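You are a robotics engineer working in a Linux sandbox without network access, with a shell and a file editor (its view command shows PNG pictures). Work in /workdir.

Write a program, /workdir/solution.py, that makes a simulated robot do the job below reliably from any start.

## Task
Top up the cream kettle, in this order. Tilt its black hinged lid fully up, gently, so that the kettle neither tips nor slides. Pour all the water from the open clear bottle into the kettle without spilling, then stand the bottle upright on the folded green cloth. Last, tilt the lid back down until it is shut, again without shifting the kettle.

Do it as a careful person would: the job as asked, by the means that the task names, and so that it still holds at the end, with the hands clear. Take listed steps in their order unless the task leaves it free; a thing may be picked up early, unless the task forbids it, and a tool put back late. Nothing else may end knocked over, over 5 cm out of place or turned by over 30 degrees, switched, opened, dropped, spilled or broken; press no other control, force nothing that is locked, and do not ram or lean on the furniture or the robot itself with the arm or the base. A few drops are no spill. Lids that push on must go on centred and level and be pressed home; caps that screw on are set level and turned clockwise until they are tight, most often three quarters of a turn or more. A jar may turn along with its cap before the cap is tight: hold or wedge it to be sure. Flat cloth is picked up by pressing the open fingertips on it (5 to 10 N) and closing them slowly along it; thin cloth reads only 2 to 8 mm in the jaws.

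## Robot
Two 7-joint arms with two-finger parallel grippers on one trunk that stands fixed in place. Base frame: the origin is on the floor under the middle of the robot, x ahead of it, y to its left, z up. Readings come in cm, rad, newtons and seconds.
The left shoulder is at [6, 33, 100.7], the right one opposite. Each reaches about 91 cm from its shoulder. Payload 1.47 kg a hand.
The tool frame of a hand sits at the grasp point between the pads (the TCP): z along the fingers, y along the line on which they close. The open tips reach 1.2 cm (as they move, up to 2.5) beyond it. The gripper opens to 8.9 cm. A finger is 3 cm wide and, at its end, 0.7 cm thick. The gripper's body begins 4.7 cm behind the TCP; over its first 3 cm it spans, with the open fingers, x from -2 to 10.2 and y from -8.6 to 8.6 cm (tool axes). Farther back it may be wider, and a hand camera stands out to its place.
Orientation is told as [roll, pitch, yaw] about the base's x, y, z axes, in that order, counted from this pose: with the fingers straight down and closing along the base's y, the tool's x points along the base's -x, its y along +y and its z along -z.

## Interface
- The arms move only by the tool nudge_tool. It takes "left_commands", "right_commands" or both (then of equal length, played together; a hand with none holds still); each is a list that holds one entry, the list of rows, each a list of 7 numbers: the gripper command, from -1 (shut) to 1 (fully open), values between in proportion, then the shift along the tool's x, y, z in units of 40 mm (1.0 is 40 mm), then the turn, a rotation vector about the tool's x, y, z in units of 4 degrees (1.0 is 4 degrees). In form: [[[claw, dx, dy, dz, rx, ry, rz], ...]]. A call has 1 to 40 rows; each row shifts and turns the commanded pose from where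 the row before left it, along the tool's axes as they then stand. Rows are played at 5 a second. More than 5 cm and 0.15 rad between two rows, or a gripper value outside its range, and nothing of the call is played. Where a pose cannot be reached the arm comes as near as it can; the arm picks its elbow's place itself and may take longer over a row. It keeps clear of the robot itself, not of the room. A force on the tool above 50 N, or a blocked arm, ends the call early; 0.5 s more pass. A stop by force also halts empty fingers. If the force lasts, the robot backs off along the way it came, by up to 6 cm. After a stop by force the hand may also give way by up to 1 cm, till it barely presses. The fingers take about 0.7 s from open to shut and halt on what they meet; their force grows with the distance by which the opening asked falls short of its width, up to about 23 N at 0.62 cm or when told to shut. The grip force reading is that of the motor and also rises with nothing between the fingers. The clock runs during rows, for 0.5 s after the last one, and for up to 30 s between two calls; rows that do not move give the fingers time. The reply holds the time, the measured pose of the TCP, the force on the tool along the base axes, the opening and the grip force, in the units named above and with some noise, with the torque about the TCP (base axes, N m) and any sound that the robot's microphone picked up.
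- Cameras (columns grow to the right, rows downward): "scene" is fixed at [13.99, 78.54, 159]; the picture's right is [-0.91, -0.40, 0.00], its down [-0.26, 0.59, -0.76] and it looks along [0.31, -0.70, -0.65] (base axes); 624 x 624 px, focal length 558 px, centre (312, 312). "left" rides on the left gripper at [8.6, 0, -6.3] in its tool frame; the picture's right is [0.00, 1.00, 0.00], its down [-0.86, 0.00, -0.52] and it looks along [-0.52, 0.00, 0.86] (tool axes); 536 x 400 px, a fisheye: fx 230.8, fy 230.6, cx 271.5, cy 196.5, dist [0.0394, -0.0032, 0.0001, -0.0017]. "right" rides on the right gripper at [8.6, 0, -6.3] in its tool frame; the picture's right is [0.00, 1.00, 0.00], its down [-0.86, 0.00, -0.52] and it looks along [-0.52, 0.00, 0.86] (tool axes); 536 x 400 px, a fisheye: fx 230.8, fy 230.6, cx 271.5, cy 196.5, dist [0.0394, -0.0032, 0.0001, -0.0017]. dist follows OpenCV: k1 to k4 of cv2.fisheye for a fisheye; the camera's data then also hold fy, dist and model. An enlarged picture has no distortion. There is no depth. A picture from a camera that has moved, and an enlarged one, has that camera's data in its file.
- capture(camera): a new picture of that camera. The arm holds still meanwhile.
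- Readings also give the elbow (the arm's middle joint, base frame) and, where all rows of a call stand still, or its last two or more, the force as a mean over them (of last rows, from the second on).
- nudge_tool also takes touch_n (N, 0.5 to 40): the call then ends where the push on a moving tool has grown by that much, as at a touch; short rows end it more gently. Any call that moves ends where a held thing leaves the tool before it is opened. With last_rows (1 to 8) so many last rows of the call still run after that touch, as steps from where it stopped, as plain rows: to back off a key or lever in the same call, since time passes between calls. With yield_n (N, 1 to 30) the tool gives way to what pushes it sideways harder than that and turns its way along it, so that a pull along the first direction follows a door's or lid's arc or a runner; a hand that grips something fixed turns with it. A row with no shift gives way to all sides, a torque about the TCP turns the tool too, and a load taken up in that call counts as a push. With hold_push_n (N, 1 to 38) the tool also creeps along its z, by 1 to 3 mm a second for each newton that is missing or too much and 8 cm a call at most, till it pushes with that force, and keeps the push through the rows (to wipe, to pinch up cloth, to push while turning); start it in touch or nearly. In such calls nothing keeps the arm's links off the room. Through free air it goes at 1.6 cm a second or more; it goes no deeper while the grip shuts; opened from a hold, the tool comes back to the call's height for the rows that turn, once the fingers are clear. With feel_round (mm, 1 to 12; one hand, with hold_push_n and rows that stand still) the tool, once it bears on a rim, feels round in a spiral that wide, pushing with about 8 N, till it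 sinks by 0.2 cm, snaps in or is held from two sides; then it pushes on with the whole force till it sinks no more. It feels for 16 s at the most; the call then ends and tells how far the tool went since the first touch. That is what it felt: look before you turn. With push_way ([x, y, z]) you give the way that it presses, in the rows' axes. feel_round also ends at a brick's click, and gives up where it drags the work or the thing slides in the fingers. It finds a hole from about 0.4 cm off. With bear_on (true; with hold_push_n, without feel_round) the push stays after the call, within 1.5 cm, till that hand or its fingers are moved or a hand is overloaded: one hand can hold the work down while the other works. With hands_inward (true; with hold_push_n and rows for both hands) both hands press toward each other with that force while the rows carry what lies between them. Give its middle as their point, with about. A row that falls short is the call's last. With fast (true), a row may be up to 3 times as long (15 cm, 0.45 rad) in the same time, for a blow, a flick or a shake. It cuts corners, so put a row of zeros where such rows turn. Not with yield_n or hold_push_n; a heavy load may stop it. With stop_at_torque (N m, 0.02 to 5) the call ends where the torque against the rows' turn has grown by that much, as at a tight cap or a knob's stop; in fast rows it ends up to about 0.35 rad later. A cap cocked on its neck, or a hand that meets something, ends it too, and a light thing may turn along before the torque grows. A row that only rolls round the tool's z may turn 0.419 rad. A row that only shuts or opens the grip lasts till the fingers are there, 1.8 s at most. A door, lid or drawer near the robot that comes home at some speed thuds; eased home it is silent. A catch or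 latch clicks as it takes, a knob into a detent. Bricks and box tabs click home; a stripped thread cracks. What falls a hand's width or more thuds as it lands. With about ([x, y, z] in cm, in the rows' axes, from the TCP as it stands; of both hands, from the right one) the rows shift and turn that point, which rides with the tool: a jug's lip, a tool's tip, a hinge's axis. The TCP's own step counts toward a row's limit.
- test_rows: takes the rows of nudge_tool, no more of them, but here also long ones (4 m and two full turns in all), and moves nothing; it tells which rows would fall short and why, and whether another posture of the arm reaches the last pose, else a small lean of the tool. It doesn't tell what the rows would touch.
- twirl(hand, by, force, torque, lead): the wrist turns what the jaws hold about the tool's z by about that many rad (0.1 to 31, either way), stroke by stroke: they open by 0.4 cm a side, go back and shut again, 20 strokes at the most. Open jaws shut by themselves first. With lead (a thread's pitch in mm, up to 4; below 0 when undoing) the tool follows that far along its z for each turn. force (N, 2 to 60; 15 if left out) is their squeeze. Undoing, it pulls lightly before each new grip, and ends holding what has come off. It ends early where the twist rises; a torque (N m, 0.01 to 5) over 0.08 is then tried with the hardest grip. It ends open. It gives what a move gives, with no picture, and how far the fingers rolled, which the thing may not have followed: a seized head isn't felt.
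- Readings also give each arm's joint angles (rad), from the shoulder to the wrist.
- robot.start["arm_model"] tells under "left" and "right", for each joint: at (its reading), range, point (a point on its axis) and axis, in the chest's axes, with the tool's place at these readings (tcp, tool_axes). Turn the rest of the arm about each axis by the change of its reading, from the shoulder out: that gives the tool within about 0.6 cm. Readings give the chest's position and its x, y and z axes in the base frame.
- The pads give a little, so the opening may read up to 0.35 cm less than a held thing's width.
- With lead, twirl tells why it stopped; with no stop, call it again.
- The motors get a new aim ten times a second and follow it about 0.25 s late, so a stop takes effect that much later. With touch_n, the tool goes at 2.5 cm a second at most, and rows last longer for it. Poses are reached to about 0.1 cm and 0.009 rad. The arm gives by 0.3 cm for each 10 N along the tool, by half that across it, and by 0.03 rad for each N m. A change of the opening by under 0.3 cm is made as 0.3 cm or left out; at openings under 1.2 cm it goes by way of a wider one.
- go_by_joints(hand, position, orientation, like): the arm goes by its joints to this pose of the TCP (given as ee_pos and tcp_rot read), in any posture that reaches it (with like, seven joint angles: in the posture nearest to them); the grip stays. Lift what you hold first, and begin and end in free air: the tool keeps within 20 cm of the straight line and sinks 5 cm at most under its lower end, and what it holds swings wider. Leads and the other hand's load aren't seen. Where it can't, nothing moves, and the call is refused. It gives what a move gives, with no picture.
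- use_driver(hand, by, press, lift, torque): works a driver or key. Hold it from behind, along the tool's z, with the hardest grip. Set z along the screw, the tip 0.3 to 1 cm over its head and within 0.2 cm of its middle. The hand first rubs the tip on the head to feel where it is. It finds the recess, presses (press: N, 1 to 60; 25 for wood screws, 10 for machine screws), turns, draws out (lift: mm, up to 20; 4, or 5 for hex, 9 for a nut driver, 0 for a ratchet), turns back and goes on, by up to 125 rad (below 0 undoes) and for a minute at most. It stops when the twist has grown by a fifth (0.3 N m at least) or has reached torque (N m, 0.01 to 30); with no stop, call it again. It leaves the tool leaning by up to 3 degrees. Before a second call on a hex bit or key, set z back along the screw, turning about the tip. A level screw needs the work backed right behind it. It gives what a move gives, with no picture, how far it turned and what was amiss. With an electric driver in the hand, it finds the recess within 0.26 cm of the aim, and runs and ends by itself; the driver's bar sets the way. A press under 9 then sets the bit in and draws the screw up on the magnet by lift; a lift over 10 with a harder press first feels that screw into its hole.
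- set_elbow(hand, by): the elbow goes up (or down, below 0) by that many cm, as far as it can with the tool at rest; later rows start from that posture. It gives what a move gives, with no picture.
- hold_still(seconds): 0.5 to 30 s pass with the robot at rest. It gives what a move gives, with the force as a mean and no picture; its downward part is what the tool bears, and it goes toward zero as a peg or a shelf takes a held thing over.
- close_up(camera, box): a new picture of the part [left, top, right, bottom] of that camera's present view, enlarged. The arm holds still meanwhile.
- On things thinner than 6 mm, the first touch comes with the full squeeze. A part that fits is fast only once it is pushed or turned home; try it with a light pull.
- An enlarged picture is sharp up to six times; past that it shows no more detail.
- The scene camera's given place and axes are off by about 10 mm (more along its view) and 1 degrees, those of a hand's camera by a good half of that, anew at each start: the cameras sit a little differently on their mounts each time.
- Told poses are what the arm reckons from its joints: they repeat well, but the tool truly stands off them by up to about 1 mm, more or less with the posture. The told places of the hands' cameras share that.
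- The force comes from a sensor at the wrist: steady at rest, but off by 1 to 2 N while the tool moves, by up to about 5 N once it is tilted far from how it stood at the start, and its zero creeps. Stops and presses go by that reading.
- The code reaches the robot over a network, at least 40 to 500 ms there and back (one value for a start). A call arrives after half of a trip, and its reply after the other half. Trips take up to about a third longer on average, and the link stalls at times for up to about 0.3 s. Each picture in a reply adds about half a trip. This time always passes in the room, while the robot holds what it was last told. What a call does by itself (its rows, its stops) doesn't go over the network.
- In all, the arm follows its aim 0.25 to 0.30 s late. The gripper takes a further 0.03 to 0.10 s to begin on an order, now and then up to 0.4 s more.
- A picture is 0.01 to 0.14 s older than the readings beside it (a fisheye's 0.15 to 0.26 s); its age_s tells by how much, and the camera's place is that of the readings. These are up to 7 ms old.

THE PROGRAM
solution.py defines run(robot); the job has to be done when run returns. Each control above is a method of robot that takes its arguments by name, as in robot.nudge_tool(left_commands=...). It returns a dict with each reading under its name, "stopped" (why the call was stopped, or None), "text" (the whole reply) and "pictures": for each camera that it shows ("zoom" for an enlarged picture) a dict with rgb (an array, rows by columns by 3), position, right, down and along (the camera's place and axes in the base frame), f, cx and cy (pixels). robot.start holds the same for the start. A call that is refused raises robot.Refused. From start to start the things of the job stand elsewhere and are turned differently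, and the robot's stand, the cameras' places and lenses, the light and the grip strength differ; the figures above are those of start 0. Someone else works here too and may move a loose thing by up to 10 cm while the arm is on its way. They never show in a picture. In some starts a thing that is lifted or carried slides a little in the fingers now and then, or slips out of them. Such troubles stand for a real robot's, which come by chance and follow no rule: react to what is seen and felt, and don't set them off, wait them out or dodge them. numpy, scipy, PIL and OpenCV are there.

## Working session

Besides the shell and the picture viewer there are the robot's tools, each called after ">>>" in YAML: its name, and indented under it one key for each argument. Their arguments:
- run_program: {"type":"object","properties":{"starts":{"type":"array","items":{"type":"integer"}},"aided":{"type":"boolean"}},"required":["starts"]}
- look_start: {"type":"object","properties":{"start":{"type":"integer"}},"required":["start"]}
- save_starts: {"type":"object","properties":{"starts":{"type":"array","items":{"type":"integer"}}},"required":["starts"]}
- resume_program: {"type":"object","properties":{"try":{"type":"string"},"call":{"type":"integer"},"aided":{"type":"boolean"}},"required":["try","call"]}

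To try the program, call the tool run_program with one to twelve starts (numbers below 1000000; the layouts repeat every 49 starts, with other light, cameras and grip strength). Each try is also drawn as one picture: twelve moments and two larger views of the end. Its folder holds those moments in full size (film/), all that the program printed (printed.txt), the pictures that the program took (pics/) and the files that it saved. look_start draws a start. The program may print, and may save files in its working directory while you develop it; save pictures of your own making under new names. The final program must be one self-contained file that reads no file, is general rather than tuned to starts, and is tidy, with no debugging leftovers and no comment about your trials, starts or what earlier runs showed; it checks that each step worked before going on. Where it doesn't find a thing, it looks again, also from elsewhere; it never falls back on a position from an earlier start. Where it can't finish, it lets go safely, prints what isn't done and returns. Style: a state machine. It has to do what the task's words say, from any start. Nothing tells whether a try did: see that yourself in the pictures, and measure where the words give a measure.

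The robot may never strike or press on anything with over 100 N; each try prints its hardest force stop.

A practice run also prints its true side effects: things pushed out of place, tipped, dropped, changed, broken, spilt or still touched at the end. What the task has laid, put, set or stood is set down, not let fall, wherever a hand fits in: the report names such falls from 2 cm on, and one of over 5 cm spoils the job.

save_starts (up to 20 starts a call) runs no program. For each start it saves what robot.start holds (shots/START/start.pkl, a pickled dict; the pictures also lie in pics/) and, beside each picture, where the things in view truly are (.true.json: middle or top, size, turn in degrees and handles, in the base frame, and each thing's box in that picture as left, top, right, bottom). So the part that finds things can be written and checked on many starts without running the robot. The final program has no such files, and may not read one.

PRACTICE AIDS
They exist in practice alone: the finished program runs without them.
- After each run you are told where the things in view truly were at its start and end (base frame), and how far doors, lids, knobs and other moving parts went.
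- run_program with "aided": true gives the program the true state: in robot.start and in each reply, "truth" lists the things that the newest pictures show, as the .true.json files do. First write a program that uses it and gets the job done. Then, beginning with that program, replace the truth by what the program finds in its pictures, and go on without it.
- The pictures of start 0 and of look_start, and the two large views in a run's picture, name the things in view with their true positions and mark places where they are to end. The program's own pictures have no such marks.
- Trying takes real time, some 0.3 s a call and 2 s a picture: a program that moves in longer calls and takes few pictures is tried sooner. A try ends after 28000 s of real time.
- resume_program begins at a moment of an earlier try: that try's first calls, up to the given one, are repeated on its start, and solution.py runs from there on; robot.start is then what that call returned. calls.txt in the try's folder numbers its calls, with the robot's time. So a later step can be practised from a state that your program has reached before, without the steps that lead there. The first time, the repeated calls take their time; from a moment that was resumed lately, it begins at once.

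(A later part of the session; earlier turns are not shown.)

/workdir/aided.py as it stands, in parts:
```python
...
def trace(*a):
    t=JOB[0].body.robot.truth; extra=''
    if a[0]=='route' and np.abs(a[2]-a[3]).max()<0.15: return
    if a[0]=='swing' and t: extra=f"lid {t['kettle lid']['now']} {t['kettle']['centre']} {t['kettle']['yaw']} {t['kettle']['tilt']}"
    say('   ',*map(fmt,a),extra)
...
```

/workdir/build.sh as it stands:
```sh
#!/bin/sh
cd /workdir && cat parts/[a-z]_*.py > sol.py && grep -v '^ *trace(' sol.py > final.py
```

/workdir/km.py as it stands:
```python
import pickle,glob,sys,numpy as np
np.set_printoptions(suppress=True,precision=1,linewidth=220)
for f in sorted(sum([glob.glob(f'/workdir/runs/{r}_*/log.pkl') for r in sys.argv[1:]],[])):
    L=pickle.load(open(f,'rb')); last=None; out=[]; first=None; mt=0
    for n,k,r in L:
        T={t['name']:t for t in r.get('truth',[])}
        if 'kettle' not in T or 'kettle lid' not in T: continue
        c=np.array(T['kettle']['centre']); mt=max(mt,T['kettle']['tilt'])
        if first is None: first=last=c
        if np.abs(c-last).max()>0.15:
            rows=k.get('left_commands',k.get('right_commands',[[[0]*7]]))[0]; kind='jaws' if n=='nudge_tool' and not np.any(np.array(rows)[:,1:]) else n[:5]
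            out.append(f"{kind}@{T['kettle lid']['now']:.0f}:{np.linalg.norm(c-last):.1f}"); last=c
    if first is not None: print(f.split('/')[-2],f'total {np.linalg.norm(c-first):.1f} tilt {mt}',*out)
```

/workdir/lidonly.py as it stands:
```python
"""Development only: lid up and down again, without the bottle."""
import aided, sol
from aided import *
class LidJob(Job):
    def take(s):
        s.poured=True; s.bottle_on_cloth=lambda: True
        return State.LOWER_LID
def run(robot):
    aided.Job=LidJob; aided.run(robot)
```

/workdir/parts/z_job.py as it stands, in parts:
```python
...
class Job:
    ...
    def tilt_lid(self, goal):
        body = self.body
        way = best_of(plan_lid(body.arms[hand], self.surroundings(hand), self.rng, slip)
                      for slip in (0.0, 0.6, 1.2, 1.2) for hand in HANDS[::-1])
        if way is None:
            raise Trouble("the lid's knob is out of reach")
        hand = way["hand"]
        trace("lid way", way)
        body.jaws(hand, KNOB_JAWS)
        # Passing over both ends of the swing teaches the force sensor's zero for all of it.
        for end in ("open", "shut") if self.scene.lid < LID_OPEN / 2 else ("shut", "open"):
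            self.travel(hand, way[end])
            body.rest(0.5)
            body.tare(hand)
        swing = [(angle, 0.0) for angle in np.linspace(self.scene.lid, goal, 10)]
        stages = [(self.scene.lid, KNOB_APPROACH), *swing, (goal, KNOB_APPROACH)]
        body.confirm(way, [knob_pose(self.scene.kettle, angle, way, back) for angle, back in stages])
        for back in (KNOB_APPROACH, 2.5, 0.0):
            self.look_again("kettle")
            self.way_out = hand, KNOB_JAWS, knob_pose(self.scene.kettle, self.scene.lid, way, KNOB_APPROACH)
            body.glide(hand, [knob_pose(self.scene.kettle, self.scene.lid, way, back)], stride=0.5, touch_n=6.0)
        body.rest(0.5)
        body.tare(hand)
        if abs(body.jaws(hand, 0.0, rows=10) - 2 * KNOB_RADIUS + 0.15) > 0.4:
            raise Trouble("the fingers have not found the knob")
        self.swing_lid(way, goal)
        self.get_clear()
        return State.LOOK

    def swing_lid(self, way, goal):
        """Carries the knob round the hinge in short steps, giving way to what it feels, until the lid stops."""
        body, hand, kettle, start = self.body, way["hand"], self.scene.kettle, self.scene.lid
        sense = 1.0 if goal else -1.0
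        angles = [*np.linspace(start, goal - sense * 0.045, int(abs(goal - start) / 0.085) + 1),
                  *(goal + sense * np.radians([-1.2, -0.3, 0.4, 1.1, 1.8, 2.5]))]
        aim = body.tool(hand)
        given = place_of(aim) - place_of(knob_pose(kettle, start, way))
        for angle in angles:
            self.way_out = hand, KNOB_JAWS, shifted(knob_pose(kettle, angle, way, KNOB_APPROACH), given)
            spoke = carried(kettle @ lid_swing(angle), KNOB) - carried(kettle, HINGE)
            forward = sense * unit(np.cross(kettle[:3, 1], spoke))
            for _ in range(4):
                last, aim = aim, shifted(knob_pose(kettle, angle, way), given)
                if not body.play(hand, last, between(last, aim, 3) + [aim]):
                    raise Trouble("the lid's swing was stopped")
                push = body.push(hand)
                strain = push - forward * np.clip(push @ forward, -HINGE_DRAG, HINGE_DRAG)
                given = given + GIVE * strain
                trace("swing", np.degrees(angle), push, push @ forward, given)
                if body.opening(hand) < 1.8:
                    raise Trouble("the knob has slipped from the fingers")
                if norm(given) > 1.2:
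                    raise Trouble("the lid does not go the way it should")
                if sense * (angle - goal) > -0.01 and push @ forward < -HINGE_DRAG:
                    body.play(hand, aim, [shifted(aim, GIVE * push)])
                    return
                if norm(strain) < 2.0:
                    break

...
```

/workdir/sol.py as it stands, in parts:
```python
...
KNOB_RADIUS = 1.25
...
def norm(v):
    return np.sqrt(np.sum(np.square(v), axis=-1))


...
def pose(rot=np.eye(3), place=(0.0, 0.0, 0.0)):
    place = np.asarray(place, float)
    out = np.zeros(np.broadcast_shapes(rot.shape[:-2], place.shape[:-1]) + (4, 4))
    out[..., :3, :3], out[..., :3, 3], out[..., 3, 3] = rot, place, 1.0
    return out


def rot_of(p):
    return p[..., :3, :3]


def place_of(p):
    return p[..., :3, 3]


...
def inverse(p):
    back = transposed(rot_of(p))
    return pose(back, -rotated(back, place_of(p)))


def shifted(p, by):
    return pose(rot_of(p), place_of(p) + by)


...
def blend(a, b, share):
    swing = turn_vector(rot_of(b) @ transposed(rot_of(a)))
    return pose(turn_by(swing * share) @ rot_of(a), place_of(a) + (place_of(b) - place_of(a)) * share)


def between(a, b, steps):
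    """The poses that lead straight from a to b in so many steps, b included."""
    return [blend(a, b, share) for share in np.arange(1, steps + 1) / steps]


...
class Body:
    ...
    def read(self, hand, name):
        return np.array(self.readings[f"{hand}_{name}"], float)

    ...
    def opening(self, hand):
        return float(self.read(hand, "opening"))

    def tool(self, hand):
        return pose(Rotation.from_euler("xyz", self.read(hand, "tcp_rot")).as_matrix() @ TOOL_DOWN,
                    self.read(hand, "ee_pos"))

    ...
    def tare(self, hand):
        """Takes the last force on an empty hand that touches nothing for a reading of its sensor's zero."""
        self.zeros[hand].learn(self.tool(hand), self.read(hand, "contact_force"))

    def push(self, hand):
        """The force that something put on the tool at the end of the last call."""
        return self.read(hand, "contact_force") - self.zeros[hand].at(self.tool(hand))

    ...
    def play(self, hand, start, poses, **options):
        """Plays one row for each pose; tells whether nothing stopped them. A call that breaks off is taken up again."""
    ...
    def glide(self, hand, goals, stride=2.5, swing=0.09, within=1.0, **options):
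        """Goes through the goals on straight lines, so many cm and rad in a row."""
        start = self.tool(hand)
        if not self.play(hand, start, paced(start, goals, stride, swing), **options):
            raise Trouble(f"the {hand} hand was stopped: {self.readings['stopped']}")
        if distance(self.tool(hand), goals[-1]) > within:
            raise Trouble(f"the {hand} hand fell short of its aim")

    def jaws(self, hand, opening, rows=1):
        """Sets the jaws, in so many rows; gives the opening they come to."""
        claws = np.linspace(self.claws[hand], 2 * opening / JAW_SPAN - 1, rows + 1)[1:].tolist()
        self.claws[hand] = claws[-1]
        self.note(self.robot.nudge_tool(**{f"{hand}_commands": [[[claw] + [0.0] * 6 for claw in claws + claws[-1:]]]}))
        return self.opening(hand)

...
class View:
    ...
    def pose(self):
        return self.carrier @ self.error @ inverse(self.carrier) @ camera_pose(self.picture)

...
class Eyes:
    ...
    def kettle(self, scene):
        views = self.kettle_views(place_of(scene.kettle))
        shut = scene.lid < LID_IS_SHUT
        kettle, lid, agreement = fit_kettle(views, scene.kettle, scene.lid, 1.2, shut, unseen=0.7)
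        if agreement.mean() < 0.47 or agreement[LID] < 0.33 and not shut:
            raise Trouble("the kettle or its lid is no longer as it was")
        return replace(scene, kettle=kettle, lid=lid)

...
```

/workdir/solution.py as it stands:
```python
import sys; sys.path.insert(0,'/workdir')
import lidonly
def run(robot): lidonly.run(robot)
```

```bash
cd /workdir && cp final_v3.py solution.py; grep -E "swing|eye .*kettle|lid" runs/041_start19/trace.txt | cut -c1-150; python km.py 041
```

```text
    eye 1 everything K[-0.3  -0.3   0.01] yaw0.2 lid0.0/-0.0 B[-0.02 -0.19  0.22] C[-0.1 -0.1 -0.1]
60 s: tilt the lid up
    lid way {spin:-3.01 lean:0.4 slip:0. score:1. hand:right} 
    eye 2 kettle K[-0.25 -0.07  0.01] yaw-0.1 lid0.0/-0.0
    eye 3 kettle K[-0.26 -0.07  0.02] yaw0.3 lid0.0/-0.0
    eye 4 kettle K[-0.27 -0.06  0.01] yaw0.4 lid0.0/-0.0
    swing 0. [ 0.75  1.64 -0.09] -0.61 [0.04 0.15 0.02] lid -0.0 [60.1, -40.9, 85.8] -97.0 0
    swing 4.96 [0.33 1.21 0.02] -0.45 [0.04 0.16 0.03] lid 4.5 [60.1, -40.9, 85.8] -97.0 0
    swing 9.93 [ 0.72  1.26 -0.97] -1.48 [0.05 0.17 0.03] lid 9.4 [60.1, -40.9, 85.8] -97.0 0
    swing 14.89 [ 0.12  0.39 -0.06] -0.27 [0.05 0.17 0.04] lid 14.4 [60.0, -40.9, 85.8] -97.0 0
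    swing 19.86 [ 0.71  0.21 -1.27] -1.19 [0.06 0.17 0.03] lid 19.3 [60.0, -40.9, 85.8] -97.0 0
    swing 24.82 [ 0.31  0.92 -1.19] -1.52 [0.06 0.16 0.03] lid 24.2 [60.0, -40.9, 85.8] -97.0 0
    swing 29.78 [ 0.01  0.81 -0.62] -1.01 [0.06 0.17 0.03] lid 29.5 [60.0, -40.9, 85.8] -97.0 0
    swing 34.75 [ 0.32  0.28 -0.35] -0.47 [0.06 0.16 0.03] lid 34.4 [60.0, -40.9, 85.8] -97.0 0
    swing 39.71 [-2.17  1.05  0.69] -0.27 [0.03 0.18 0.04] lid 39.3 [60.0, -40.9, 85.8] -97.0 0
    swing 39.71 [1.03 1.85 0.59] -1.33 [0.05 0.19 0.06] lid 39.6 [60.0, -40.9, 85.8] -97.0 0
    swing 44.67 [ 2.03  0.7  -0.47] -1.06 [0.07 0.18 0.06] lid 44.5 [60.0, -41.0, 85.8] -97.0 0
    swing 49.64 [-2.55  0.63 -0.45] -0.46 [0.04 0.19 0.06] lid 49.3 [60.0, -41.0, 85.8] -97.0 0
    swing 49.64 [-0.15  0.03 -0.15] -0.07 [0.03 0.19 0.06] lid 49.2 [60.0, -41.0, 85.8] -97.0 0
    swing 54.6 [ 0.46  0.16 -0.24] -0.28 [0.04 0.18 0.05] lid 54.2 [60.0, -41.0, 85.8] -97.0 0
    swing 59.57 [ 0.58  0.46 -0.25] -0.57 [0.05 0.18 0.05] lid 59.2 [60.0, -41.0, 85.8] -97.0 0
    swing 64.53 [0.8  1.06 0.34] -1.09 [0.06 0.18 0.06] lid 64.3 [60.0, -41.0, 85.8] -97.0 0
    swing 69.49 [-2.27  0.75  0.31] -0.45 [0.02 0.19 0.06] lid 69.3 [60.0, -41.0, 85.8] -97.0 0
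    swing 69.49 [ 0.13 -0.05  0.11] 0.04 [0.03 0.19 0.07] lid 69.3 [60.0, -41.0, 85.8] -97.0 0
    swing 74.46 [ 0.55  0.22 -0.53] -0.27 [0.03 0.19 0.06] lid 74.5 [60.0, -41.0, 85.8] -97.0 0
    swing 79.42 [ 0.98 -0.31 -0.39] 0.23 [0.05 0.19 0.05] lid 79.1 [60.0, -41.0, 85.8] -97.0 0
    swing 80.8 [ 0.19  0.25 -0.3 ] -0.22 [0.05 0.19 0.05] lid 80.7 [60.0, -41.0, 85.8] -97.0 0
    swing 81.7 [-0.41 -0.77  0.28] 0.76 [0.05 0.19 0.05] lid 81.6 [60.0, -41.0, 85.8] -97.0 0
    swing 82.4 [0.1  0.11 2.37] -0.53 [0.05 0.18 0.09] lid 82.0 [60.0, -41.0, 85.8] -97.0 0
    swing 82.4 [0.8  0.51 0.37] -0.66 [0.06 0.18 0.09] lid 82.0 [60.0, -41.0, 85.8] -97.0 0
    swing 83.1 [-1.7   2.09 -0.14] -1.81 [0.03 0.18 0.08] lid 82.0 [60.0, -41.0, 85.8] -97.0 0
    eye 5 everything K[-0.27 -0.22 -0.07] yaw-0.2 lid81.3/82.0 B[-0.04 -0.15  0.24] C[-0.1 -0.1 -0.1]
182 s: tilt the lid shut
    lid way {spin:-3.04 lean:0.4 slip:0. score:1. hand:right} 
    eye 6 kettle K[-0.28 -0.02 -0.01] yaw-0.4 lid81.1/82.0
    eye 7 kettle K[-0.25 -0.1   0.  ] yaw-0.0 lid81.3/82.0
    eye 8 kettle K[-0.22 -0.11  0.01] yaw-0.1 lid81.4/82.0
    swing 81.38 [ 3.2  -0.04  2.37] 0.76 [ 0.09 -0.04  0.08] lid 81.6 [59.9, -41.1, 85.8] -98.0 0
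    swing 81.38 [0.1  0.46 2.97] 0.93 [ 0.09 -0.04  0.12] lid 81.7 [59.9, -41.1, 85.8] -98.0 0
    swing 81.38 [-0.8   0.57  0.07] 0.46 [ 0.08 -0.04  0.12] lid 81.7 [59.9, -41.1, 85.8] -98.0 0
    swing 76.45 [ 0.57 -0.81  0.31] -0.7 [ 0.09 -0.04  0.12] lid 76.9 [59.9, -41.1, 85.8] -98.0 0
    swing 71.53 [-0.56  0.4   0.74] 0.31 [ 0.08 -0.04  0.13] lid 71.8 [59.9, -41.1, 85.8] -98.0 0
    swing 66.6 [-0.39  0.21  0.85] 0.07 [ 0.08 -0.04  0.14] lid 66.8 [59.9, -41.1, 85.8] -98.0 0
    swing 61.68 [-0.61 -0.2   0.56] -0.37 [ 0.07 -0.04  0.15] lid 61.8 [59.8, -41.1, 85.8] -98.0 0
    swing 56.75 [ 0.67 -0.41  0.55] -0.45 [ 0.08 -0.04  0.16] lid 56.6 [59.8, -41.1, 85.8] -98.0 0
    swing 51.83 [-0.75  0.17  0.33] -0.06 [ 0.07 -0.04  0.16] lid 51.9 [59.8, -41.1, 85.8] -98.0 0
    swing 46.9 [0.33 0.03 0.6 ] -0.19 [ 0.07 -0.03  0.17] lid 46.9 [59.8, -41.1, 85.8] -98.0 0
    swing 41.98 [ 0.22 -0.42  0.27] -0.46 [ 0.08 -0.03  0.17] lid 42.0 [59.8, -41.2, 85.8] -98.0 0
    swing 37.05 [ 0.41  0.53 -0.78] 0.92 [ 0.08 -0.04  0.16] lid 36.4 [59.8, -41.2, 85.8] -98.0 0
    swing 32.13 [-0.69  0.26  0.66] -0.3 [ 0.07 -0.03  0.17] lid 31.8 [59.8, -41.2, 85.8] -98.0 0
    swing 27.2 [-0.2   0.08  0.19] -0.1 [ 0.07 -0.03  0.17] lid 26.8 [59.8, -41.2, 85.8] -97.0 0
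    swing 22.28 [0.01 0.29 0.01] 0.18 [ 0.07 -0.02  0.17] lid 21.9 [59.8, -41.2, 85.8] -98.0 0
    swing 17.35 [ 0.01 -0.52  0.03] -0.31 [ 0.07 -0.03  0.17] lid 16.7 [59.7, -41.2, 85.8] -98.0 0
    swing 12.43 [-0.58  0.07 -0.07] 0.06 [ 0.06 -0.03  0.17] lid 11.8 [59.7, -41.2, 85.8] -97.0 0
    swing 7.5 [-0.27  1.64  1.23] -0.44 [ 0.06 -0.    0.18] lid 6.9 [59.7, -41.2, 85.8] -97.0 0
    swing 7.5 [-0.27  0.44  0.23] -0.04 [0.05 0.   0.19] lid 6.9 [59.7, -41.2, 85.8] -97.0 0
    swing 2.58 [-0.55  0.4  -0.28] 0.37 [0.05 0.01 0.19] lid 1.9 [59.7, -41.2, 85.8] -97.0 0
    swing 1.2 [-0.55  0.18 -0.21] 0.23 [0.04 0.01 0.19] lid 0.6 [59.7, -41.2, 85.8] -97.0 0
    swing 0.3 [-0.05  0.07 -0.43] 0.43 [0.04 0.01 0.19] lid -0.0 [59.7, -41.2, 85.8] -97.0 0
    swing -0.4 [-1.05 -1.83  2.26] -2.74 [ 0.02 -0.01  0.2 ] lid -0.0 [59.7, -41.2, 85.8] -97.0 0
    eye 9 everything K[-0.3  -0.29  0.  ] yaw0.1 lid0.0/-0.0 B[-0.03 -0.12  0.23] C[-0.1 -0.1 -0.1]
041_start103 total 0.3 tilt 0 nudge@49:0.2
041_start1064 total 0.2 tilt 0 jaws@81:0.2
041_start1068 total 0.2 tilt 0 nudge@9:0.2
041_start1073 total 0.1 tilt 0
041_start1074 total 0.3 tilt 0 jaws@82:0.2
041_start19 total 0.6 tilt 0 nudge@14:0.2 jaws@82:0.2 nudge@62:0.2
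041_start20 total 0.4 tilt 0 nudge@0:0.2 nudge@77:0.2
041_start94 total 0.3 tilt 0 nudge@82:0.2 nudge@48:0.2
```

```bash
cd /workdir && python - <<'EOF'
def sub(f,a,b):
    s=open(f).read(); assert s.count(a)==1,(f,a,s.count(a)); open(f,'w').write(s.replace(a,b))
f='parts/z_job.py'
sub(f,'''        body.tare(hand)
        if abs(''','''        body.tare(hand)
        if abs(np.sin(way["spin"])) < 0.7:
            self.centre_on_knob(hand)
        if abs(''')
sub(f,'''    def swing_lid(self, way, goal):
''','''    def centre_on_knob(self, hand):
        """Feels for the knob with each finger and goes to the middle, so that the grip won't drag the kettle."""
        body, touches = self.body, []
        body.jaws(hand, 2 * KNOB_RADIUS + 1.0, rows=4)
        middle = body.tool(hand)
        for side in (1.0, -1.0):
            start = body.tool(hand)
            if not body.play(hand, start, between(start, shifted(middle, side * middle[:3, 1]), 25), touch_n=1.0):
                touches.append(body.tool(hand))
            trace("touch", (inverse(middle) @ body.tool(hand))[:3, 3], body.push(hand), body.readings["stopped"])
            body.glide(hand, [blend(*touches, 0.5) if len(touches) == 2 else middle])
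        trace("centred", place_of(body.tool(hand)) - place_of(middle), body.opening(hand))

    def swing_lid(self, way, goal):
''')
sub('aided.py',"if a[0]=='swing' and t:","if a[0] in('swing','touch','centred') and t:")
EOF
./build.sh && python -c "import sol" && printf "import sys; sys.path.insert(0,'/workdir')\nimport lidonly\ndef run(robot): lidonly.run(robot)\n" > solution.py
```

```text
(no output)
```

>>> run_program:
  starts: [94,19,20,103]
  aided: true

```text
start 94: the program ran to its end; ended at 267 s after 205 calls; force stops 0; side effects: none; picture: runs/042_start94/film.png
truly, at the start (base frame, cm): kettle lid middle [60.2, -28.7, 95.9], turned to -0.0 degrees (shut 0.0, open 82.0); water bottle middle [63.7, 2.8, 86.6], turned -145.0 degrees; kettle middle [59.3, -31.4, 85.8], turned -109.0 degrees; folded cleaning cloth middle [59.1, 26.6, 77.0], turned 56.0 degrees
truly, at the end (base frame, cm): kettle lid middle [60.2, -29.0, 95.9], turned to -0.0 degrees (shut 0.0, open 82.0); water bottle middle [63.7, 2.8, 86.6], turned -145.0 degrees; kettle middle [59.2, -31.6, 85.8], turned -109.0 degrees; folded cleaning cloth middle [59.1, 26.6, 77.0], turned 56.0 degrees
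truly, parts that move: kettle lid turns from 0 (shut) to 82 (open) degrees: -0 at the start, -0 to 82 on the way, -0 at the end; kettle switch turns from 0 (shut) to 14 (open) degrees: -0 at the start, -0 to -0 on the way, 0 at the end
The kettle is topped up and shut, and the bottle stands on the cloth.

start 19: the program ran to its end; ended at 317 s after 204 calls; force stops 0; side effects: none; picture: runs/042_start19/film.png
truly, at the start (base frame, cm): kettle lid middle [60.6, -38.1, 95.9], turned to -0.0 degrees (shut 0.0, open 82.0); water bottle middle [69.6, 1.9, 86.6], turned -75.0 degrees; kettle middle [60.2, -40.9, 85.8], turned -97.0 degrees; folded cleaning cloth middle [54.1, 44.6, 77.0], turned -29.0 degrees
truly, at the end (base frame, cm): kettle lid middle [60.4, -38.4, 95.9], turned to -0.0 degrees (shut 0.0, open 82.0); water bottle middle [69.6, 1.9, 86.6], turned -75.0 degrees; kettle middle [60.1, -41.2, 85.8], turned -96.0 degrees; folded cleaning cloth middle [54.1, 44.6, 77.0], turned -29.0 degrees
truly, parts that move: kettle lid turns from 0 (shut) to 82 (open) degrees: -0 at the start, -0 to 82 on the way, -0 at the end; kettle switch turns from 0 (shut) to 14 (open) degrees: -0 at the start, -0 to -0 on the way, 0 at the end
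The kettle is topped up and shut, and the bottle stands on the cloth.

start 20: the program ran to its end; ended at 322 s after 204 calls; force stops 0; side effects: none; picture: runs/042_start20/film.png
truly, at the start (base frame, cm): kettle lid middle [61.3, -26.9, 95.9], turned to -0.0 degrees (shut 0.0, open 82.0); water bottle middle [50.2, 5.0, 86.6], turned 104.0 degrees; kettle middle [61.7, -29.7, 85.8], turned -81.0 degrees; folded cleaning cloth middle [57.2, 22.7, 77.0], turned -62.0 degrees
truly, at the end (base frame, cm): kettle lid middle [61.3, -27.0, 95.9], turned to -0.0 degrees (shut 0.0, open 82.0); water bottle middle [50.2, 5.0, 86.6], turned 104.0 degrees; kettle middle [61.7, -29.8, 85.8], turned -81.0 degrees; folded cleaning cloth middle [57.2, 22.7, 77.0], turned -62.0 degrees
truly, parts that move: kettle lid turns from 0 (shut) to 82 (open) degrees: -0 at the start, -0 to 82 on the way, -0 at the end; kettle switch turns from 0 (shut) to 14 (open) degrees: -0 at the start, -0 to -0 on the way, 0 at the end
The kettle is topped up and shut, and the bottle stands on the cloth.

start 103: the program ran to its end; ended at 281 s after 213 calls; force stops 0; side effects: none; picture: runs/042_start103/film.png
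truly, at the start (base frame, cm): kettle lid middle [62.8, -28.3, 95.9], turned to -0.0 degrees (shut 0.0, open 82.0); water bottle middle [55.2, 5.9, 86.6], turned -29.0 degrees; kettle middle [62.7, -31.1, 85.8], turned -92.0 degrees; folded cleaning cloth middle [51.0, 42.0, 77.0], turned -99.0 degrees
truly, at the end (base frame, cm): kettle lid middle [62.9, -28.4, 95.9], turned to -0.0 degrees (shut 0.0, open 82.0); water bottle middle [55.2, 5.9, 86.6], turned -29.0 degrees; kettle middle [62.7, -31.2, 85.8], turned -92.0 degrees; folded cleaning cloth middle [51.0, 42.0, 77.0], turned -99.0 degrees
truly, parts that move: kettle lid turns from 0 (shut) to 82 (open) degrees: -0 at the start, -0 to 82 on the way, -0 at the end; kettle switch turns from 0 (shut) to 14 (open) degrees: -0 at the start, -0 to -0 on the way, 0 at the end
The kettle is topped up and shut, and the bottle stands on the cloth.
```

```bash
cd /workdir && cp final_v3.py solution.py; for s in 19 20 94 103; do echo == $s; grep -E "touch|centred|eye [48] kettle|lid way|  the" runs/042_start$s/trace.txt | cut -c1-230; done; python km.py 042
```

```text
== 19
    lid way {spin:-2.96 lean:0.4 slip:0. score:1. hand:right} 
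    eye 4 kettle K[-0.21 -0.1   0.04] yaw0.4 lid0.0/-0.0
    touch [ 0.02  0.4  -0.01] [ 0.2   0.26 -0.26] stopped in row 13 (right hand): the force on the tool changed by as much as was asked; the commanded pose now lies on the row's line, as far along as the tool got lid -0.0 [60.2, -
    touch [ 0.   -0.72  0.01] [-0.9   0.16  0.14] stopped in row 21 (right hand): the force on the tool changed by as much as was asked; the commanded pose now lies on the row's line, as far along as the tool got lid -0.0 [60.2, -
    centred [ 0.15 -0.04 -0.05] 3.47 lid -0.0 [60.2, -40.9, 85.8] -97.0 0
    lid way {spin:-2.94 lean:0.4 slip:0. score:1. hand:right} 
    eye 8 kettle K[-0.25 -0.18  0.01] yaw0.1 lid81.4/82.0
    touch [-0.01  0.34  0.03] [ 0.65 -0.15  0.1 ] stopped in row 12 (right hand): the force on the tool changed by as much as was asked; the commanded pose now lies on the row's line, as far along as the tool got lid 81.9 [60.3, -
    touch [ 0.03 -0.76 -0.02] [-0.35  0.25  0.  ] stopped in row 21 (right hand): the force on the tool changed by as much as was asked; the commanded pose now lies on the row's line, as far along as the tool got lid 81.9 [60.3, -
    centred [ 0.17 -0.01  0.02] 3.43 lid 81.9 [60.3, -40.9, 85.8] -97.0 0
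== 20
    lid way {spin:-2.69 lean:0.4 slip:0. score:1. hand:right} 
    eye 4 kettle K[-0.24 -0.14  0.06] yaw0.2 lid-0.0/-0.0
    touch [-0.03  0.25  0.05] [ 0.38  0.17 -0.89] stopped in row 10 (right hand): the force on the tool changed by as much as was asked; the commanded pose now lies on the row's line, as far along as the tool got lid -0.0 [61.7, -
    touch [ 0.08 -0.87  0.01] [-0.32 -0.13  0.11] stopped in row 25 (right hand): the force on the tool changed by as much as was asked; the commanded pose now lies on the row's line, as far along as the tool got lid -0.0 [61.7, -
    centred [0.27 0.19 0.01] 3.48 lid -0.0 [61.7, -29.7, 85.8] -81.0 0
    lid way {spin:-2.75 lean:0.41 slip:0. score:1. hand:right} 
    eye 8 kettle K[-0.22 -0.19 -0.02] yaw-0.0 lid81.3/82.0
    touch [-0.01  0.37 -0.04] [ 0.43  0.28 -0.08] stopped in row 11 (right hand): the force on the tool changed by as much as was asked; the commanded pose now lies on the row's line, as far along as the tool got lid 82.0 [61.6, -
    touch [ 0.03 -0.75  0.04] [-0.07  0.28 -0.18] stopped in row 23 (right hand): the force on the tool changed by as much as was asked; the commanded pose now lies on the row's line, as far along as the tool got lid 81.8 [61.6, -
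    centred [0.17 0.03 0.11] 3.48 lid 81.8 [61.6, -29.7, 85.8] -81.0 0
== 94
    lid way {spin:-2.97 lean:0.4 slip:0. score:1. hand:right} 
    eye 4 kettle K[-0.29 -0.01 -0.07] yaw-0.3 lid-0.0/-0.0
    touch [ 0.03  0.31 -0.01] [ 0.68  0.15 -0.06] stopped in row 10 (right hand): the force on the tool changed by as much as was asked; the commanded pose now lies on the row's line, as far along as the tool got lid -0.0 [59.3, -
    touch [ 0.   -0.83 -0.04] [-0.52  0.25  0.04] stopped in row 24 (right hand): the force on the tool changed by as much as was asked; the commanded pose now lies on the row's line, as far along as the tool got lid -0.0 [59.3, -
    centred [ 0.25  0.   -0.02] 3.49 lid -0.0 [59.3, -31.4, 85.8] -109.0 0
    lid way {spin:-2.97 lean:0.4 slip:0. score:1. hand:right} 
    eye 8 kettle K[-0.35  0.24 -0.05] yaw-0.5 lid79.5/82.0
    touch [-0.03  0.2  -0.01] [ 0.6  -0.28  0.3 ] stopped in row 7 (right hand): the force on the tool changed by as much as was asked; the commanded pose now lies on the row's line, as far along as the tool got lid 82.0 [59.2, -3
    touch [ 0.   -0.93  0.03] [-0.9   0.12  0.1 ] stopped in row 25 (right hand): the force on the tool changed by as much as was asked; the commanded pose now lies on the row's line, as far along as the tool got lid 81.8 [59.2, -
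    centred [ 0.33 -0.14  0.05] 3.46 lid 81.8 [59.2, -31.4, 85.8] -109.0 0
== 103
    lid way {spin:-3.03 lean:0.4 slip:0. score:1. hand:right} 
    eye 4 kettle K[-0.06 -0.08 -0.02] yaw-0.0 lid-0.0/-0.0
    touch [0.03 0.4  0.  ] [0.8  0.27 0.03] stopped in row 14 (right hand): the force on the tool changed by as much as was asked; the commanded pose now lies on the row's line, as far along as the tool got lid 0.1 [62.7, -31.1, 8
    touch [-0.02 -0.75  0.01] [-0.81 -0.13  0.03] stopped in row 20 (right hand): the force on the tool changed by as much as was asked; the commanded pose now lies on the row's line, as far along as the tool got lid -0.0 [62.7, -
    centred [ 0.17 -0.04 -0.01] 3.48 lid -0.0 [62.7, -31.1, 85.8] -92.0 0
    lid way {spin:-3.01 lean:0.39 slip:0. score:1. hand:right} 
    eye 8 kettle K[ 0.    0.2  -0.09] yaw0.2 lid80.6/82.0
    touch [-0.09  0.48  0.01] [ 0.58 -0.19  0.02] stopped in row 15 (right hand): the force on the tool changed by as much as was asked; the commanded pose now lies on the row's line, as far along as the tool got lid 82.0 [62.7, -
    touch [-0.16 -0.7  -0.03] [ 0.08 -0.29  0.02] stopped in row 21 (right hand): the force on the tool changed by as much as was asked; the commanded pose now lies on the row's line, as far along as the tool got lid 81.9 [62.7, -
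    centred [0.12 0.08 0.09] 3.51 lid 81.9 [62.7, -31.2, 85.8] -92.0 0
042_start103 total 0.1 tilt 0
042_start19 total 0.3 tilt 0 nudge@48:0.2
042_start20 total 0.1 tilt 0
042_start94 total 0.2 tilt 0 nudge@28:0.2
```

```bash
cd /workdir && grep -H "lid way" runs/0{24,26,28,30,32,35}_*/trace.txt | sed 's/runs\///; s/\/trace.txt: *lid way//' | awk '{s=$2; sub(/.*:/,"",s); l=$4; sub(/.*:/,"",l); x=sin(s); if (x>0.55||x<-0.55||l!="0.") print}'
```

```text
026_start10 {spin:-2.33 lean:0.4 slip:0. score:1. hand:right} 
026_start10 {spin:-2.34 lean:0.4 slip:0. score:1. hand:right} 
026_start11 {spin:-2.04 lean:0.41 slip:0. score:1. hand:right} 
026_start11 {spin:-2.01 lean:0.41 slip:0. score:1. hand:right} 
026_start13 {spin:-1.36 lean:-0.38 slip:0. score:0.96 hand:right} 
026_start13 {spin:-1.37 lean:-0.41 slip:0. score:0.95 hand:right} 
026_start14 {spin:-1.74 lean:-1.17 slip:0. score:0.94 hand:right} 
026_start14 {spin:-1.73 lean:-1.14 slip:0. score:1. hand:right} 
026_start7 {spin:1.4 lean:-0.92 slip:0. score:1. hand:right} 
026_start7 {spin:1.74 lean:1.11 slip:0. score:1. hand:right} 
026_start8 {spin:-2.54 lean:0.41 slip:0. score:1. hand:right} 
026_start8 {spin:-2.51 lean:0.4 slip:0. score:1. hand:right} 
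028_start15 {spin:2.5 lean:-0.4 slip:0. score:0.99 hand:right} 
028_start15 {spin:2.49 lean:-0.4 slip:0. score:0.95 hand:right} 
028_start16 {spin:-1.64 lean:-0.93 slip:0. score:1. hand:right} 
028_start16 {spin:-1.68 lean:-0.99 slip:0. score:1. hand:right} 
028_start17 {spin:-2.04 lean:0.59 slip:0. score:1. hand:right} 
028_start17 {spin:-2.09 lean:0.6 slip:0. score:1. hand:right} 
028_start18 {spin:-2.04 lean:1.07 slip:0. score:1. hand:right} 
028_start24 {spin:-1.65 lean:-0.95 slip:0. score:1. hand:right} 
028_start24 {spin:-1.64 lean:-0.83 slip:0. score:1. hand:right} 
028_start24 {spin:-1.63 lean:-0.88 slip:0. score:1. hand:right} 
028_start25 {spin:-1.59 lean:1.11 slip:0. score:1. hand:right} 
028_start25 {spin:-1.5 lean:1.11 slip:0. score:1. hand:right} 
028_start26 {spin:-1.63 lean:0.63 slip:0. score:1. hand:right} 
028_start26 {spin:-1.7 lean:0.67 slip:0. score:1. hand:right} 
028_start27 {spin:2.16 lean:1.15 slip:0. score:1. hand:right} 
028_start27 {spin:2.11 lean:1.14 slip:0. score:1. hand:right} 
028_start29 {spin:2.46 lean:0.39 slip:0. score:1. hand:right} 
028_start29 {spin:2.45 lean:0.39 slip:0. score:1. hand:right} 
030_start80 {spin:1.62 lean:-0.83 slip:0. score:1. hand:right} 
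030_start80 {spin:1.58 lean:-0.88 slip:0. score:1. hand:right} 
030_start80 {spin:1.54 lean:-0.76 slip:0. score:1. hand:right} 
030_start80 {spin:-1.6 lean:-0.68 slip:0. score:1. hand:right} 
030_start80 {spin:1.6 lean:-0.81 slip:0. score:1. hand:right} 
030_start84 {spin:-1.93 lean:0.38 slip:0. score:1. hand:right} 
030_start84 {spin:-1.91 lean:0.35 slip:0. score:1. hand:right} 
032_start65 {spin:-1.67 lean:-0.98 slip:0. score:1. hand:right} 
032_start65 {spin:-1.66 lean:-0.94 slip:0. score:1. hand:right} 
032_start87 {spin:-1.87 lean:1.14 slip:0. score:1. hand:right} 
032_start87 {spin:-1.9 lean:1.15 slip:0. score:1. hand:right} 
032_start88 {spin:-1.83 lean:0.84 slip:0. score:1. hand:right} 
032_start88 {spin:-1.78 lean:0.83 slip:0. score:1. hand:right} 
032_start89 {spin:-2.73 lean:1.23 slip:0.41 score:0.02 hand:right} 
032_start89 {spin:3.46 lean:0.71 slip:0.94 score:0.28 hand:right} 
032_start90 {spin:1.77 lean:1.15 slip:0. score:1. hand:right} 
032_start90 {spin:1.83 lean:1.15 slip:0. score:1. hand:right} 
032_start91 {spin:-1.99 lean:0.56 slip:0. score:1. hand:right} 
032_start91 {spin:-1.98 lean:0.55 slip:0. score:1. hand:right} 
032_start92 {spin:2.45 lean:1.06 slip:0. score:1. hand:left} 
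032_start95 {spin:-1.55 lean:0.78 slip:0. score:0.99 hand:right} 
032_start95 {spin:-2.41 lean:1.06 slip:0. score:0.99 hand:right} 
035_start100 {spin:2.55 lean:-0.37 slip:0. score:1. hand:right} 
035_start100 {spin:2.54 lean:-0.37 slip:0. score:1. hand:right} 
035_start101 {spin:2.05 lean:0.44 slip:0. score:1. hand:right} 
035_start101 {spin:2. lean:0.45 slip:0. score:1. hand:right} 
035_start102 {spin:1.97 lean:1. slip:0. score:1. hand:right} 
035_start102 {spin:1.98 lean:1. slip:0. score:1. hand:right} 
035_start104 {spin:1.45 lean:1.25 slip:0. score:0.71 hand:right} 
035_start104 {spin:1.66 lean:1.25 slip:0. score:0.78 hand:right} 
035_start104 {spin:1.49 lean:1.2 slip:0.05 score:0.71 hand:right} 
035_start141 {spin:2.51 lean:1.11 slip:0. score:1. hand:left} 
035_start141 {spin:2.43 lean:1.05 slip:0. score:0.99 hand:left} grep: runs/024_*/trace.txt: No such file or directory
```

```bash
cd /workdir && python - <<'EOF'
def sub(f,a,b):
    s=open(f).read(); assert s.count(a)==1,(f,a,s.count(a)); open(f,'w').write(s.replace(a,b))
f='parts/z_job.py'
sub(f,'''        if abs(np.sin(way["spin"])) < 0.7:
            self.centre_on_knob(hand)
''','''        self.centre_on_knob(hand)
''')
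s=open(f).read(); a=s.index('    def centre_on_knob'); b=s.index('    def swing_lid')
s=s[:a]+'''    def centre_on_knob(self, hand):
        """Feels for the knob with each finger and goes to the middle, so that the grip won't drag the kettle."""
        body, touches = self.body, []
        room = body.jaws(hand, 2 * KNOB_RADIUS + 0.8, rows=4) - 2 * KNOB_RADIUS
        middle = body.tool(hand)
        for side in (1.0, -1.0):
            start = body.tool(hand)
            if not body.play(hand, start, between(start, shifted(middle, side * middle[:3, 1]), 25), touch_n=1.0):
                touches.append(place_of(body.tool(hand)))
            trace("touch", (inverse(middle) @ body.tool(hand))[:3, 3], body.push(hand))
            if len(touches) == 2 and abs(norm(touches[0] - touches[1]) - room - 0.15) < 0.3:
                middle = pose(rot_of(middle), np.mean(touches, 0))
                trace("centred", norm(touches[0] - touches[1]), room)
            body.glide(hand, [middle])

'''+s[b:]
open(f,'w').write(s)
EOF
./build.sh && python -c "import sol" && printf "import sys; sys.path.insert(0,'/workdir')\nimport lidonly\ndef run(robot): lidonly.run(robot)\n" > solution.py
```

```text
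(no output)
```

>>> run_program:
  starts: [11,13,16,25,26,87,89,104,1064,1068,1054,1056]
  aided: true

```text
start 11: the program ran to its end; ended at 271 s after 200 calls; force stops 0; side effects: none; picture: runs/043_start11/film.png
truly, at the start (base frame, cm): kettle lid middle [68.7, -1.6, 95.9], turned to -0.0 degrees (shut 0.0, open 82.0); water bottle middle [51.8, 10.2, 86.6], turned -172.0 degrees; kettle middle [69.4, -4.3, 85.8], turned -73.0 degrees; folded cleaning cloth middle [65.5, 26.0, 77.0], turned -108.0 degrees
truly, at the end (base frame, cm): kettle lid middle [68.7, -1.6, 95.9], turned to -0.0 degrees (shut 0.0, open 82.0); water bottle middle [51.8, 10.2, 86.6], turned -172.0 degrees; kettle middle [69.4, -4.3, 85.8], turned -74.0 degrees; folded cleaning cloth middle [65.5, 26.0, 77.0], turned -108.0 degrees
truly, parts that move: kettle lid turns from 0 (shut) to 82 (open) degrees: -0 at the start, -0 to 82 on the way, -0 at the end; kettle switch turns from 0 (shut) to 14 (open) degrees: -0 at the start, -0 to -0 on the way, 0 at the end
The kettle is topped up and shut, and the bottle stands on the cloth.

start 13: the program ran to its end; ended at 258 s after 196 calls; force stops 0; side effects: none; picture: runs/043_start13/film.png
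truly, at the start (base frame, cm): kettle lid middle [55.5, -28.6, 95.9], turned to -0.0 degrees (shut 0.0, open 82.0); water bottle middle [69.1, 10.3, 86.6], turned 130.0 degrees; kettle middle [53.1, -30.1, 85.8], turned -148.0 degrees; folded cleaning cloth middle [51.6, 42.0, 77.0], turned 33.0 degrees; lid middle [48.0, 5.0, 76.6], turned -90.0 degrees
truly, at the end (base frame, cm): kettle lid middle [55.5, -28.7, 95.9], turned to -0.0 degrees (shut 0.0, open 82.0); water bottle middle [69.1, 10.3, 86.6], turned 130.0 degrees; kettle middle [53.1, -30.1, 85.8], turned -149.0 degrees; folded cleaning cloth middle [51.6, 42.0, 77.0], turned 33.0 degrees
truly, parts that move: kettle lid turns from 0 (shut) to 82 (open) degrees: -0 at the start, -0 to 82 on the way, -0 at the end; kettle switch turns from 0 (shut) to 14 (open) degrees: -0 at the start, -0 to -0 on the way, 0 at the end
The kettle is topped up and shut, and the bottle stands on the cloth.

start 16: the program ran to its end; ended at 271 s after 202 calls; force stops 0; side effects: none; picture: runs/043_start16/film.png
truly, at the start (base frame, cm): kettle lid middle [64.9, -36.2, 95.9], turned to -0.0 degrees (shut 0.0, open 82.0); water bottle middle [67.3, -4.5, 86.6], turned 89.0 degrees; kettle middle [62.1, -36.0, 85.8], turned 176.0 degrees; folded cleaning cloth middle [70.7, 21.2, 77.0], turned 147.0 degrees
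truly, at the end (base frame, cm): kettle lid middle [64.9, -36.3, 95.9], turned to -0.0 degrees (shut 0.0, open 82.0); water bottle middle [67.3, -4.5, 86.6], turned 89.0 degrees; kettle middle [62.1, -36.0, 85.8], turned 176.0 degrees; folded cleaning cloth middle [70.7, 21.2, 77.0], turned 147.0 degrees
truly, parts that move: kettle lid turns from 0 (shut) to 82 (open) degrees: -0 at the start, -0 to 82 on the way, -0 at the end; kettle switch turns from 0 (shut) to 14 (open) degrees: -0 at the start, -0 to -0 on the way, 0 at the end
The kettle is topped up and shut, and the bottle stands on the cloth.

start 25: the program ran to its end; ended at 297 s after 198 calls; force stops 0; side effects: none; picture: runs/043_start25/film.png
truly, at the start (base frame, cm): kettle lid middle [56.4, -26.7, 95.9], turned to -0.0 degrees (shut 0.0, open 82.0); water bottle middle [71.3, 3.4, 86.6], turned 63.0 degrees; kettle middle [59.0, -27.7, 85.8], turned -20.0 degrees; folded cleaning cloth middle [56.3, 38.4, 77.0], turned 24.0 degrees
truly, at the end (base frame, cm): kettle lid middle [56.5, -26.8, 95.9], turned to -0.0 degrees (shut 0.0, open 82.0); water bottle middle [71.3, 3.4, 86.6], turned 63.0 degrees; kettle middle [59.2, -27.8, 85.8], turned -19.0 degrees; folded cleaning cloth middle [56.3, 38.4, 77.0], turned 24.0 degrees
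truly, parts that move: kettle lid turns from 0 (shut) to 82 (open) degrees: -0 at the start, -0 to 82 on the way, -0 at the end; kettle switch turns from 0 (shut) to 14 (open) degrees: -0 at the start, -0 to -0 on the way, 0 at the end
The kettle is topped up and shut, and the bottle stands on the cloth.

start 26: the program ran to its end; ended at 294 s after 216 calls; force stops 0; side effects: none; picture: runs/043_start26/film.png
truly, at the start (base frame, cm): kettle lid middle [74.6, -7.5, 95.9], turned to -0.0 degrees (shut 0.0, open 82.0); water bottle middle [67.8, 10.1, 86.6], turned 158.0 degrees; kettle middle [73.7, -10.1, 85.8], turned -109.0 degrees; folded cleaning cloth middle [63.9, 26.3, 77.0], turned 179.0 degrees
truly, at the end (base frame, cm): kettle lid middle [74.6, -7.5, 95.9], turned to -0.0 degrees (shut 0.0, open 82.0); water bottle middle [67.8, 10.1, 86.6], turned 158.0 degrees; kettle middle [73.7, -10.2, 85.8], turned -109.0 degrees; folded cleaning cloth middle [63.9, 26.3, 77.0], turned 179.0 degrees
truly, parts that move: kettle lid turns from 0 (shut) to 82 (open) degrees: -0 at the start, -0 to 82 on the way, -0 at the end; kettle switch turns from 0 (shut) to 14 (open) degrees: -0 at the start, -0 to -0 on the way, 0 at the end
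The kettle is topped up and shut, and the bottle stands on the cloth.

start 87: the program ran to its end; ended at 272 s after 198 calls; force stops 0; side effects: none; picture: runs/043_start87/film.png
truly, at the start (base frame, cm): kettle lid middle [61.7, -22.0, 95.9], turned to -0.0 degrees (shut 0.0, open 82.0); water bottle middle [64.9, 1.1, 86.6], turned -40.0 degrees; kettle middle [64.2, -23.3, 85.8], turned -26.0 degrees; folded cleaning cloth middle [51.1, 21.7, 77.0], turned -86.0 degrees
truly, at the end (base frame, cm): kettle lid middle [61.7, -22.1, 95.9], turned to -0.0 degrees (shut 0.0, open 82.0); water bottle middle [64.9, 1.1, 86.6], turned -40.0 degrees; kettle middle [64.2, -23.3, 85.8], turned -26.0 degrees; folded cleaning cloth middle [51.1, 21.7, 77.0], turned -86.0 degrees
truly, parts that move: kettle lid turns from 0 (shut) to 82 (open) degrees: -0 at the start, -0 to 82 on the way, -0 at the end; kettle switch turns from 0 (shut) to 14 (open) degrees: -0 at the start, -0 to -0 on the way, 0 at the end
The kettle is topped up and shut, and the bottle stands on the cloth.

start 89: the program ran to its end; ended at 255 s after 193 calls; force stops 0; side effects: none; picture: runs/043_start89/film.png
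truly, at the start (base frame, cm): kettle lid middle [67.9, -35.8, 95.9], turned to -0.0 degrees (shut 0.0, open 82.0); water bottle middle [76.4, -7.7, 86.6], turned -4.0 degrees; kettle middle [70.7, -36.4, 85.8], turned -12.0 degrees; folded cleaning cloth middle [64.8, 16.7, 77.0], turned 178.0 degrees
truly, at the end (base frame, cm): kettle lid middle [67.9, -35.9, 95.9], turned to -0.0 degrees (shut 0.0, open 82.0); water bottle middle [76.4, -7.7, 86.6], turned -4.0 degrees; kettle middle [70.7, -36.5, 85.8], turned -11.0 degrees; folded cleaning cloth middle [64.8, 16.7, 77.0], turned 178.0 degrees
truly, parts that move: kettle lid turns from 0 (shut) to 82 (open) degrees: -0 at the start, -0 to 82 on the way, -0 at the end; kettle switch turns from 0 (shut) to 14 (open) degrees: -0 at the start, -0 to -0 on the way, 0 at the end
The kettle is topped up and shut, and the bottle stands on the cloth.

start 104: the program ran to its end; ended at 364 s after 208 calls; force stops 0; side effects: none; picture: runs/043_start104/film.png
truly, at the start (base frame, cm): kettle lid middle [69.9, -43.9, 95.9], turned to -0.0 degrees (shut 0.0, open 82.0); water bottle middle [74.7, 2.8, 86.6], turned 168.0 degrees; kettle middle [72.4, -42.6, 85.8], turned 29.0 degrees; folded cleaning cloth middle [55.3, 23.9, 77.0], turned -116.0 degrees
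truly, at the end (base frame, cm): kettle lid middle [69.9, -43.9, 95.9], turned to -0.0 degrees (shut 0.0, open 82.0); water bottle middle [74.7, 2.8, 86.6], turned 168.0 degrees; kettle middle [72.4, -42.6, 85.8], turned 28.0 degrees; folded cleaning cloth middle [55.3, 23.9, 77.0], turned -116.0 degrees
truly, parts that move: kettle lid turns from 0 (shut) to 82 (open) degrees: -0 at the start, -0 to 82 on the way, -0 at the end; kettle switch turns from 0 (shut) to 14 (open) degrees: -0 at the start, -0 to -0 on the way, 0 at the end
The kettle is topped up and shut, and the bottle stands on the cloth.

start 1064: the program ran to its end; ended at 290 s after 207 calls; force stops 0; side effects: none; picture: runs/043_start1064/film.png
truly, at the start (base frame, cm): kettle lid middle [68.2, -31.1, 95.9], turned to -0.0 degrees (shut 0.0, open 82.0); water bottle middle [74.4, -0.4, 86.6], turned -95.0 degrees; kettle middle [66.0, -32.9, 85.8], turned -139.0 degrees; folded cleaning cloth middle [54.8, 38.6, 77.0], turned -33.0 degrees
truly, at the end (base frame, cm): kettle lid middle [68.1, -31.1, 95.9], turned to -0.0 degrees (shut 0.0, open 82.0); water bottle middle [74.4, -0.4, 86.6], turned -95.0 degrees; kettle middle [66.0, -32.9, 85.8], turned -138.0 degrees; folded cleaning cloth middle [54.8, 38.6, 77.0], turned -33.0 degrees
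truly, parts that move: kettle lid turns from 0 (shut) to 82 (open) degrees: -0 at the start, -0 to 82 on the way, -0 at the end; kettle switch turns from 0 (shut) to 14 (open) degrees: -0 at the start, -0 to -0 on the way, 0 at the end
The kettle is topped up and shut, and the bottle stands on the cloth.

start 1068: the program ran to its end; ended at 265 s after 193 calls; force stops 0; side effects: none; picture: runs/043_start1068/film.png
truly, at the start (base frame, cm): kettle lid middle [57.7, -34.6, 95.9], turned to -0.0 degrees (shut 0.0, open 82.0); water bottle middle [68.9, -0.6, 86.6], turned -45.0 degrees; kettle middle [59.5, -36.8, 85.8], turned -49.0 degrees; folded cleaning cloth middle [52.7, 18.2, 77.0], turned 76.0 degrees
truly, at the end (base frame, cm): kettle lid middle [57.7, -34.7, 95.9], turned to -0.0 degrees (shut 0.0, open 82.0); water bottle middle [68.9, -0.6, 86.6], turned -45.0 degrees; kettle middle [59.5, -36.8, 85.8], turned -49.0 degrees; folded cleaning cloth middle [52.7, 18.2, 77.0], turned 76.0 degrees
truly, parts that move: kettle lid turns from 0 (shut) to 82 (open) degrees: -0 at the start, -0 to 82 on the way, -0 at the end; kettle switch turns from 0 (shut) to 14 (open) degrees: -0 at the start, -0 to -0 on the way, 0 at the end
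The kettle is topped up and shut, and the bottle stands on the cloth.

start 1054: the program ran to its end; ended at 282 s after 204 calls; force stops 0; side effects: none; picture: runs/043_start1054/film.png
truly, at the start (base frame, cm): kettle lid middle [56.4, -26.7, 95.9], turned to -0.0 degrees (shut 0.0, open 82.0); water bottle middle [71.3, 3.4, 86.6], turned 63.0 degrees; kettle middle [59.0, -27.7, 85.8], turned -20.0 degrees; folded cleaning cloth middle [56.3, 38.4, 77.0], turned 24.0 degrees
truly, at the end (base frame, cm): kettle lid middle [56.5, -26.7, 95.9], turned to -0.0 degrees (shut 0.0, open 82.0); water bottle middle [71.3, 3.4, 86.6], turned 63.0 degrees; kettle middle [59.1, -27.7, 85.8], turned -20.0 degrees; folded cleaning cloth middle [56.3, 38.4, 77.0], turned 24.0 degrees
truly, parts that move: kettle lid turns from 0 (shut) to 82 (open) degrees: -0 at the start, -0 to 82 on the way, -0 at the end; kettle switch turns from 0 (shut) to 14 (open) degrees: -0 at the start, -0 to -0 on the way, 0 at the end
The kettle is topped up and shut, and the bottle stands on the cloth.

start 1056: the program ran to its end; ended at 290 s after 212 calls; force stops 0; side effects: none; picture: runs/043_start1056/film.png
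truly, at the start (base frame, cm): kettle lid middle [64.2, -35.5, 95.9], turned to -0.0 degrees (shut 0.0, open 82.0); water bottle middle [54.6, 10.5, 86.6], turned 101.0 degrees; kettle middle [66.4, -33.8, 85.8], turned 40.0 degrees; folded cleaning cloth middle [56.3, 32.1, 77.0], turned -1.0 degrees
truly, at the end (base frame, cm): kettle lid middle [64.5, -35.4, 95.9], turned to -0.0 degrees (shut 0.0, open 82.0); water bottle middle [54.6, 10.5, 86.6], turned 101.0 degrees; kettle middle [66.6, -33.7, 85.8], turned 40.0 degrees; folded cleaning cloth middle [56.3, 32.1, 77.0], turned -1.0 degrees
truly, parts that move: kettle lid turns from 0 (shut) to 82 (open) degrees: -0 at the start, -0 to 82 on the way, -0 at the end; kettle switch turns from 0 (shut) to 14 (open) degrees: -0 at the start, -0 to -0 on the way, 0 at the end
The kettle is topped up and shut, and the bottle stands on the cloth.
```

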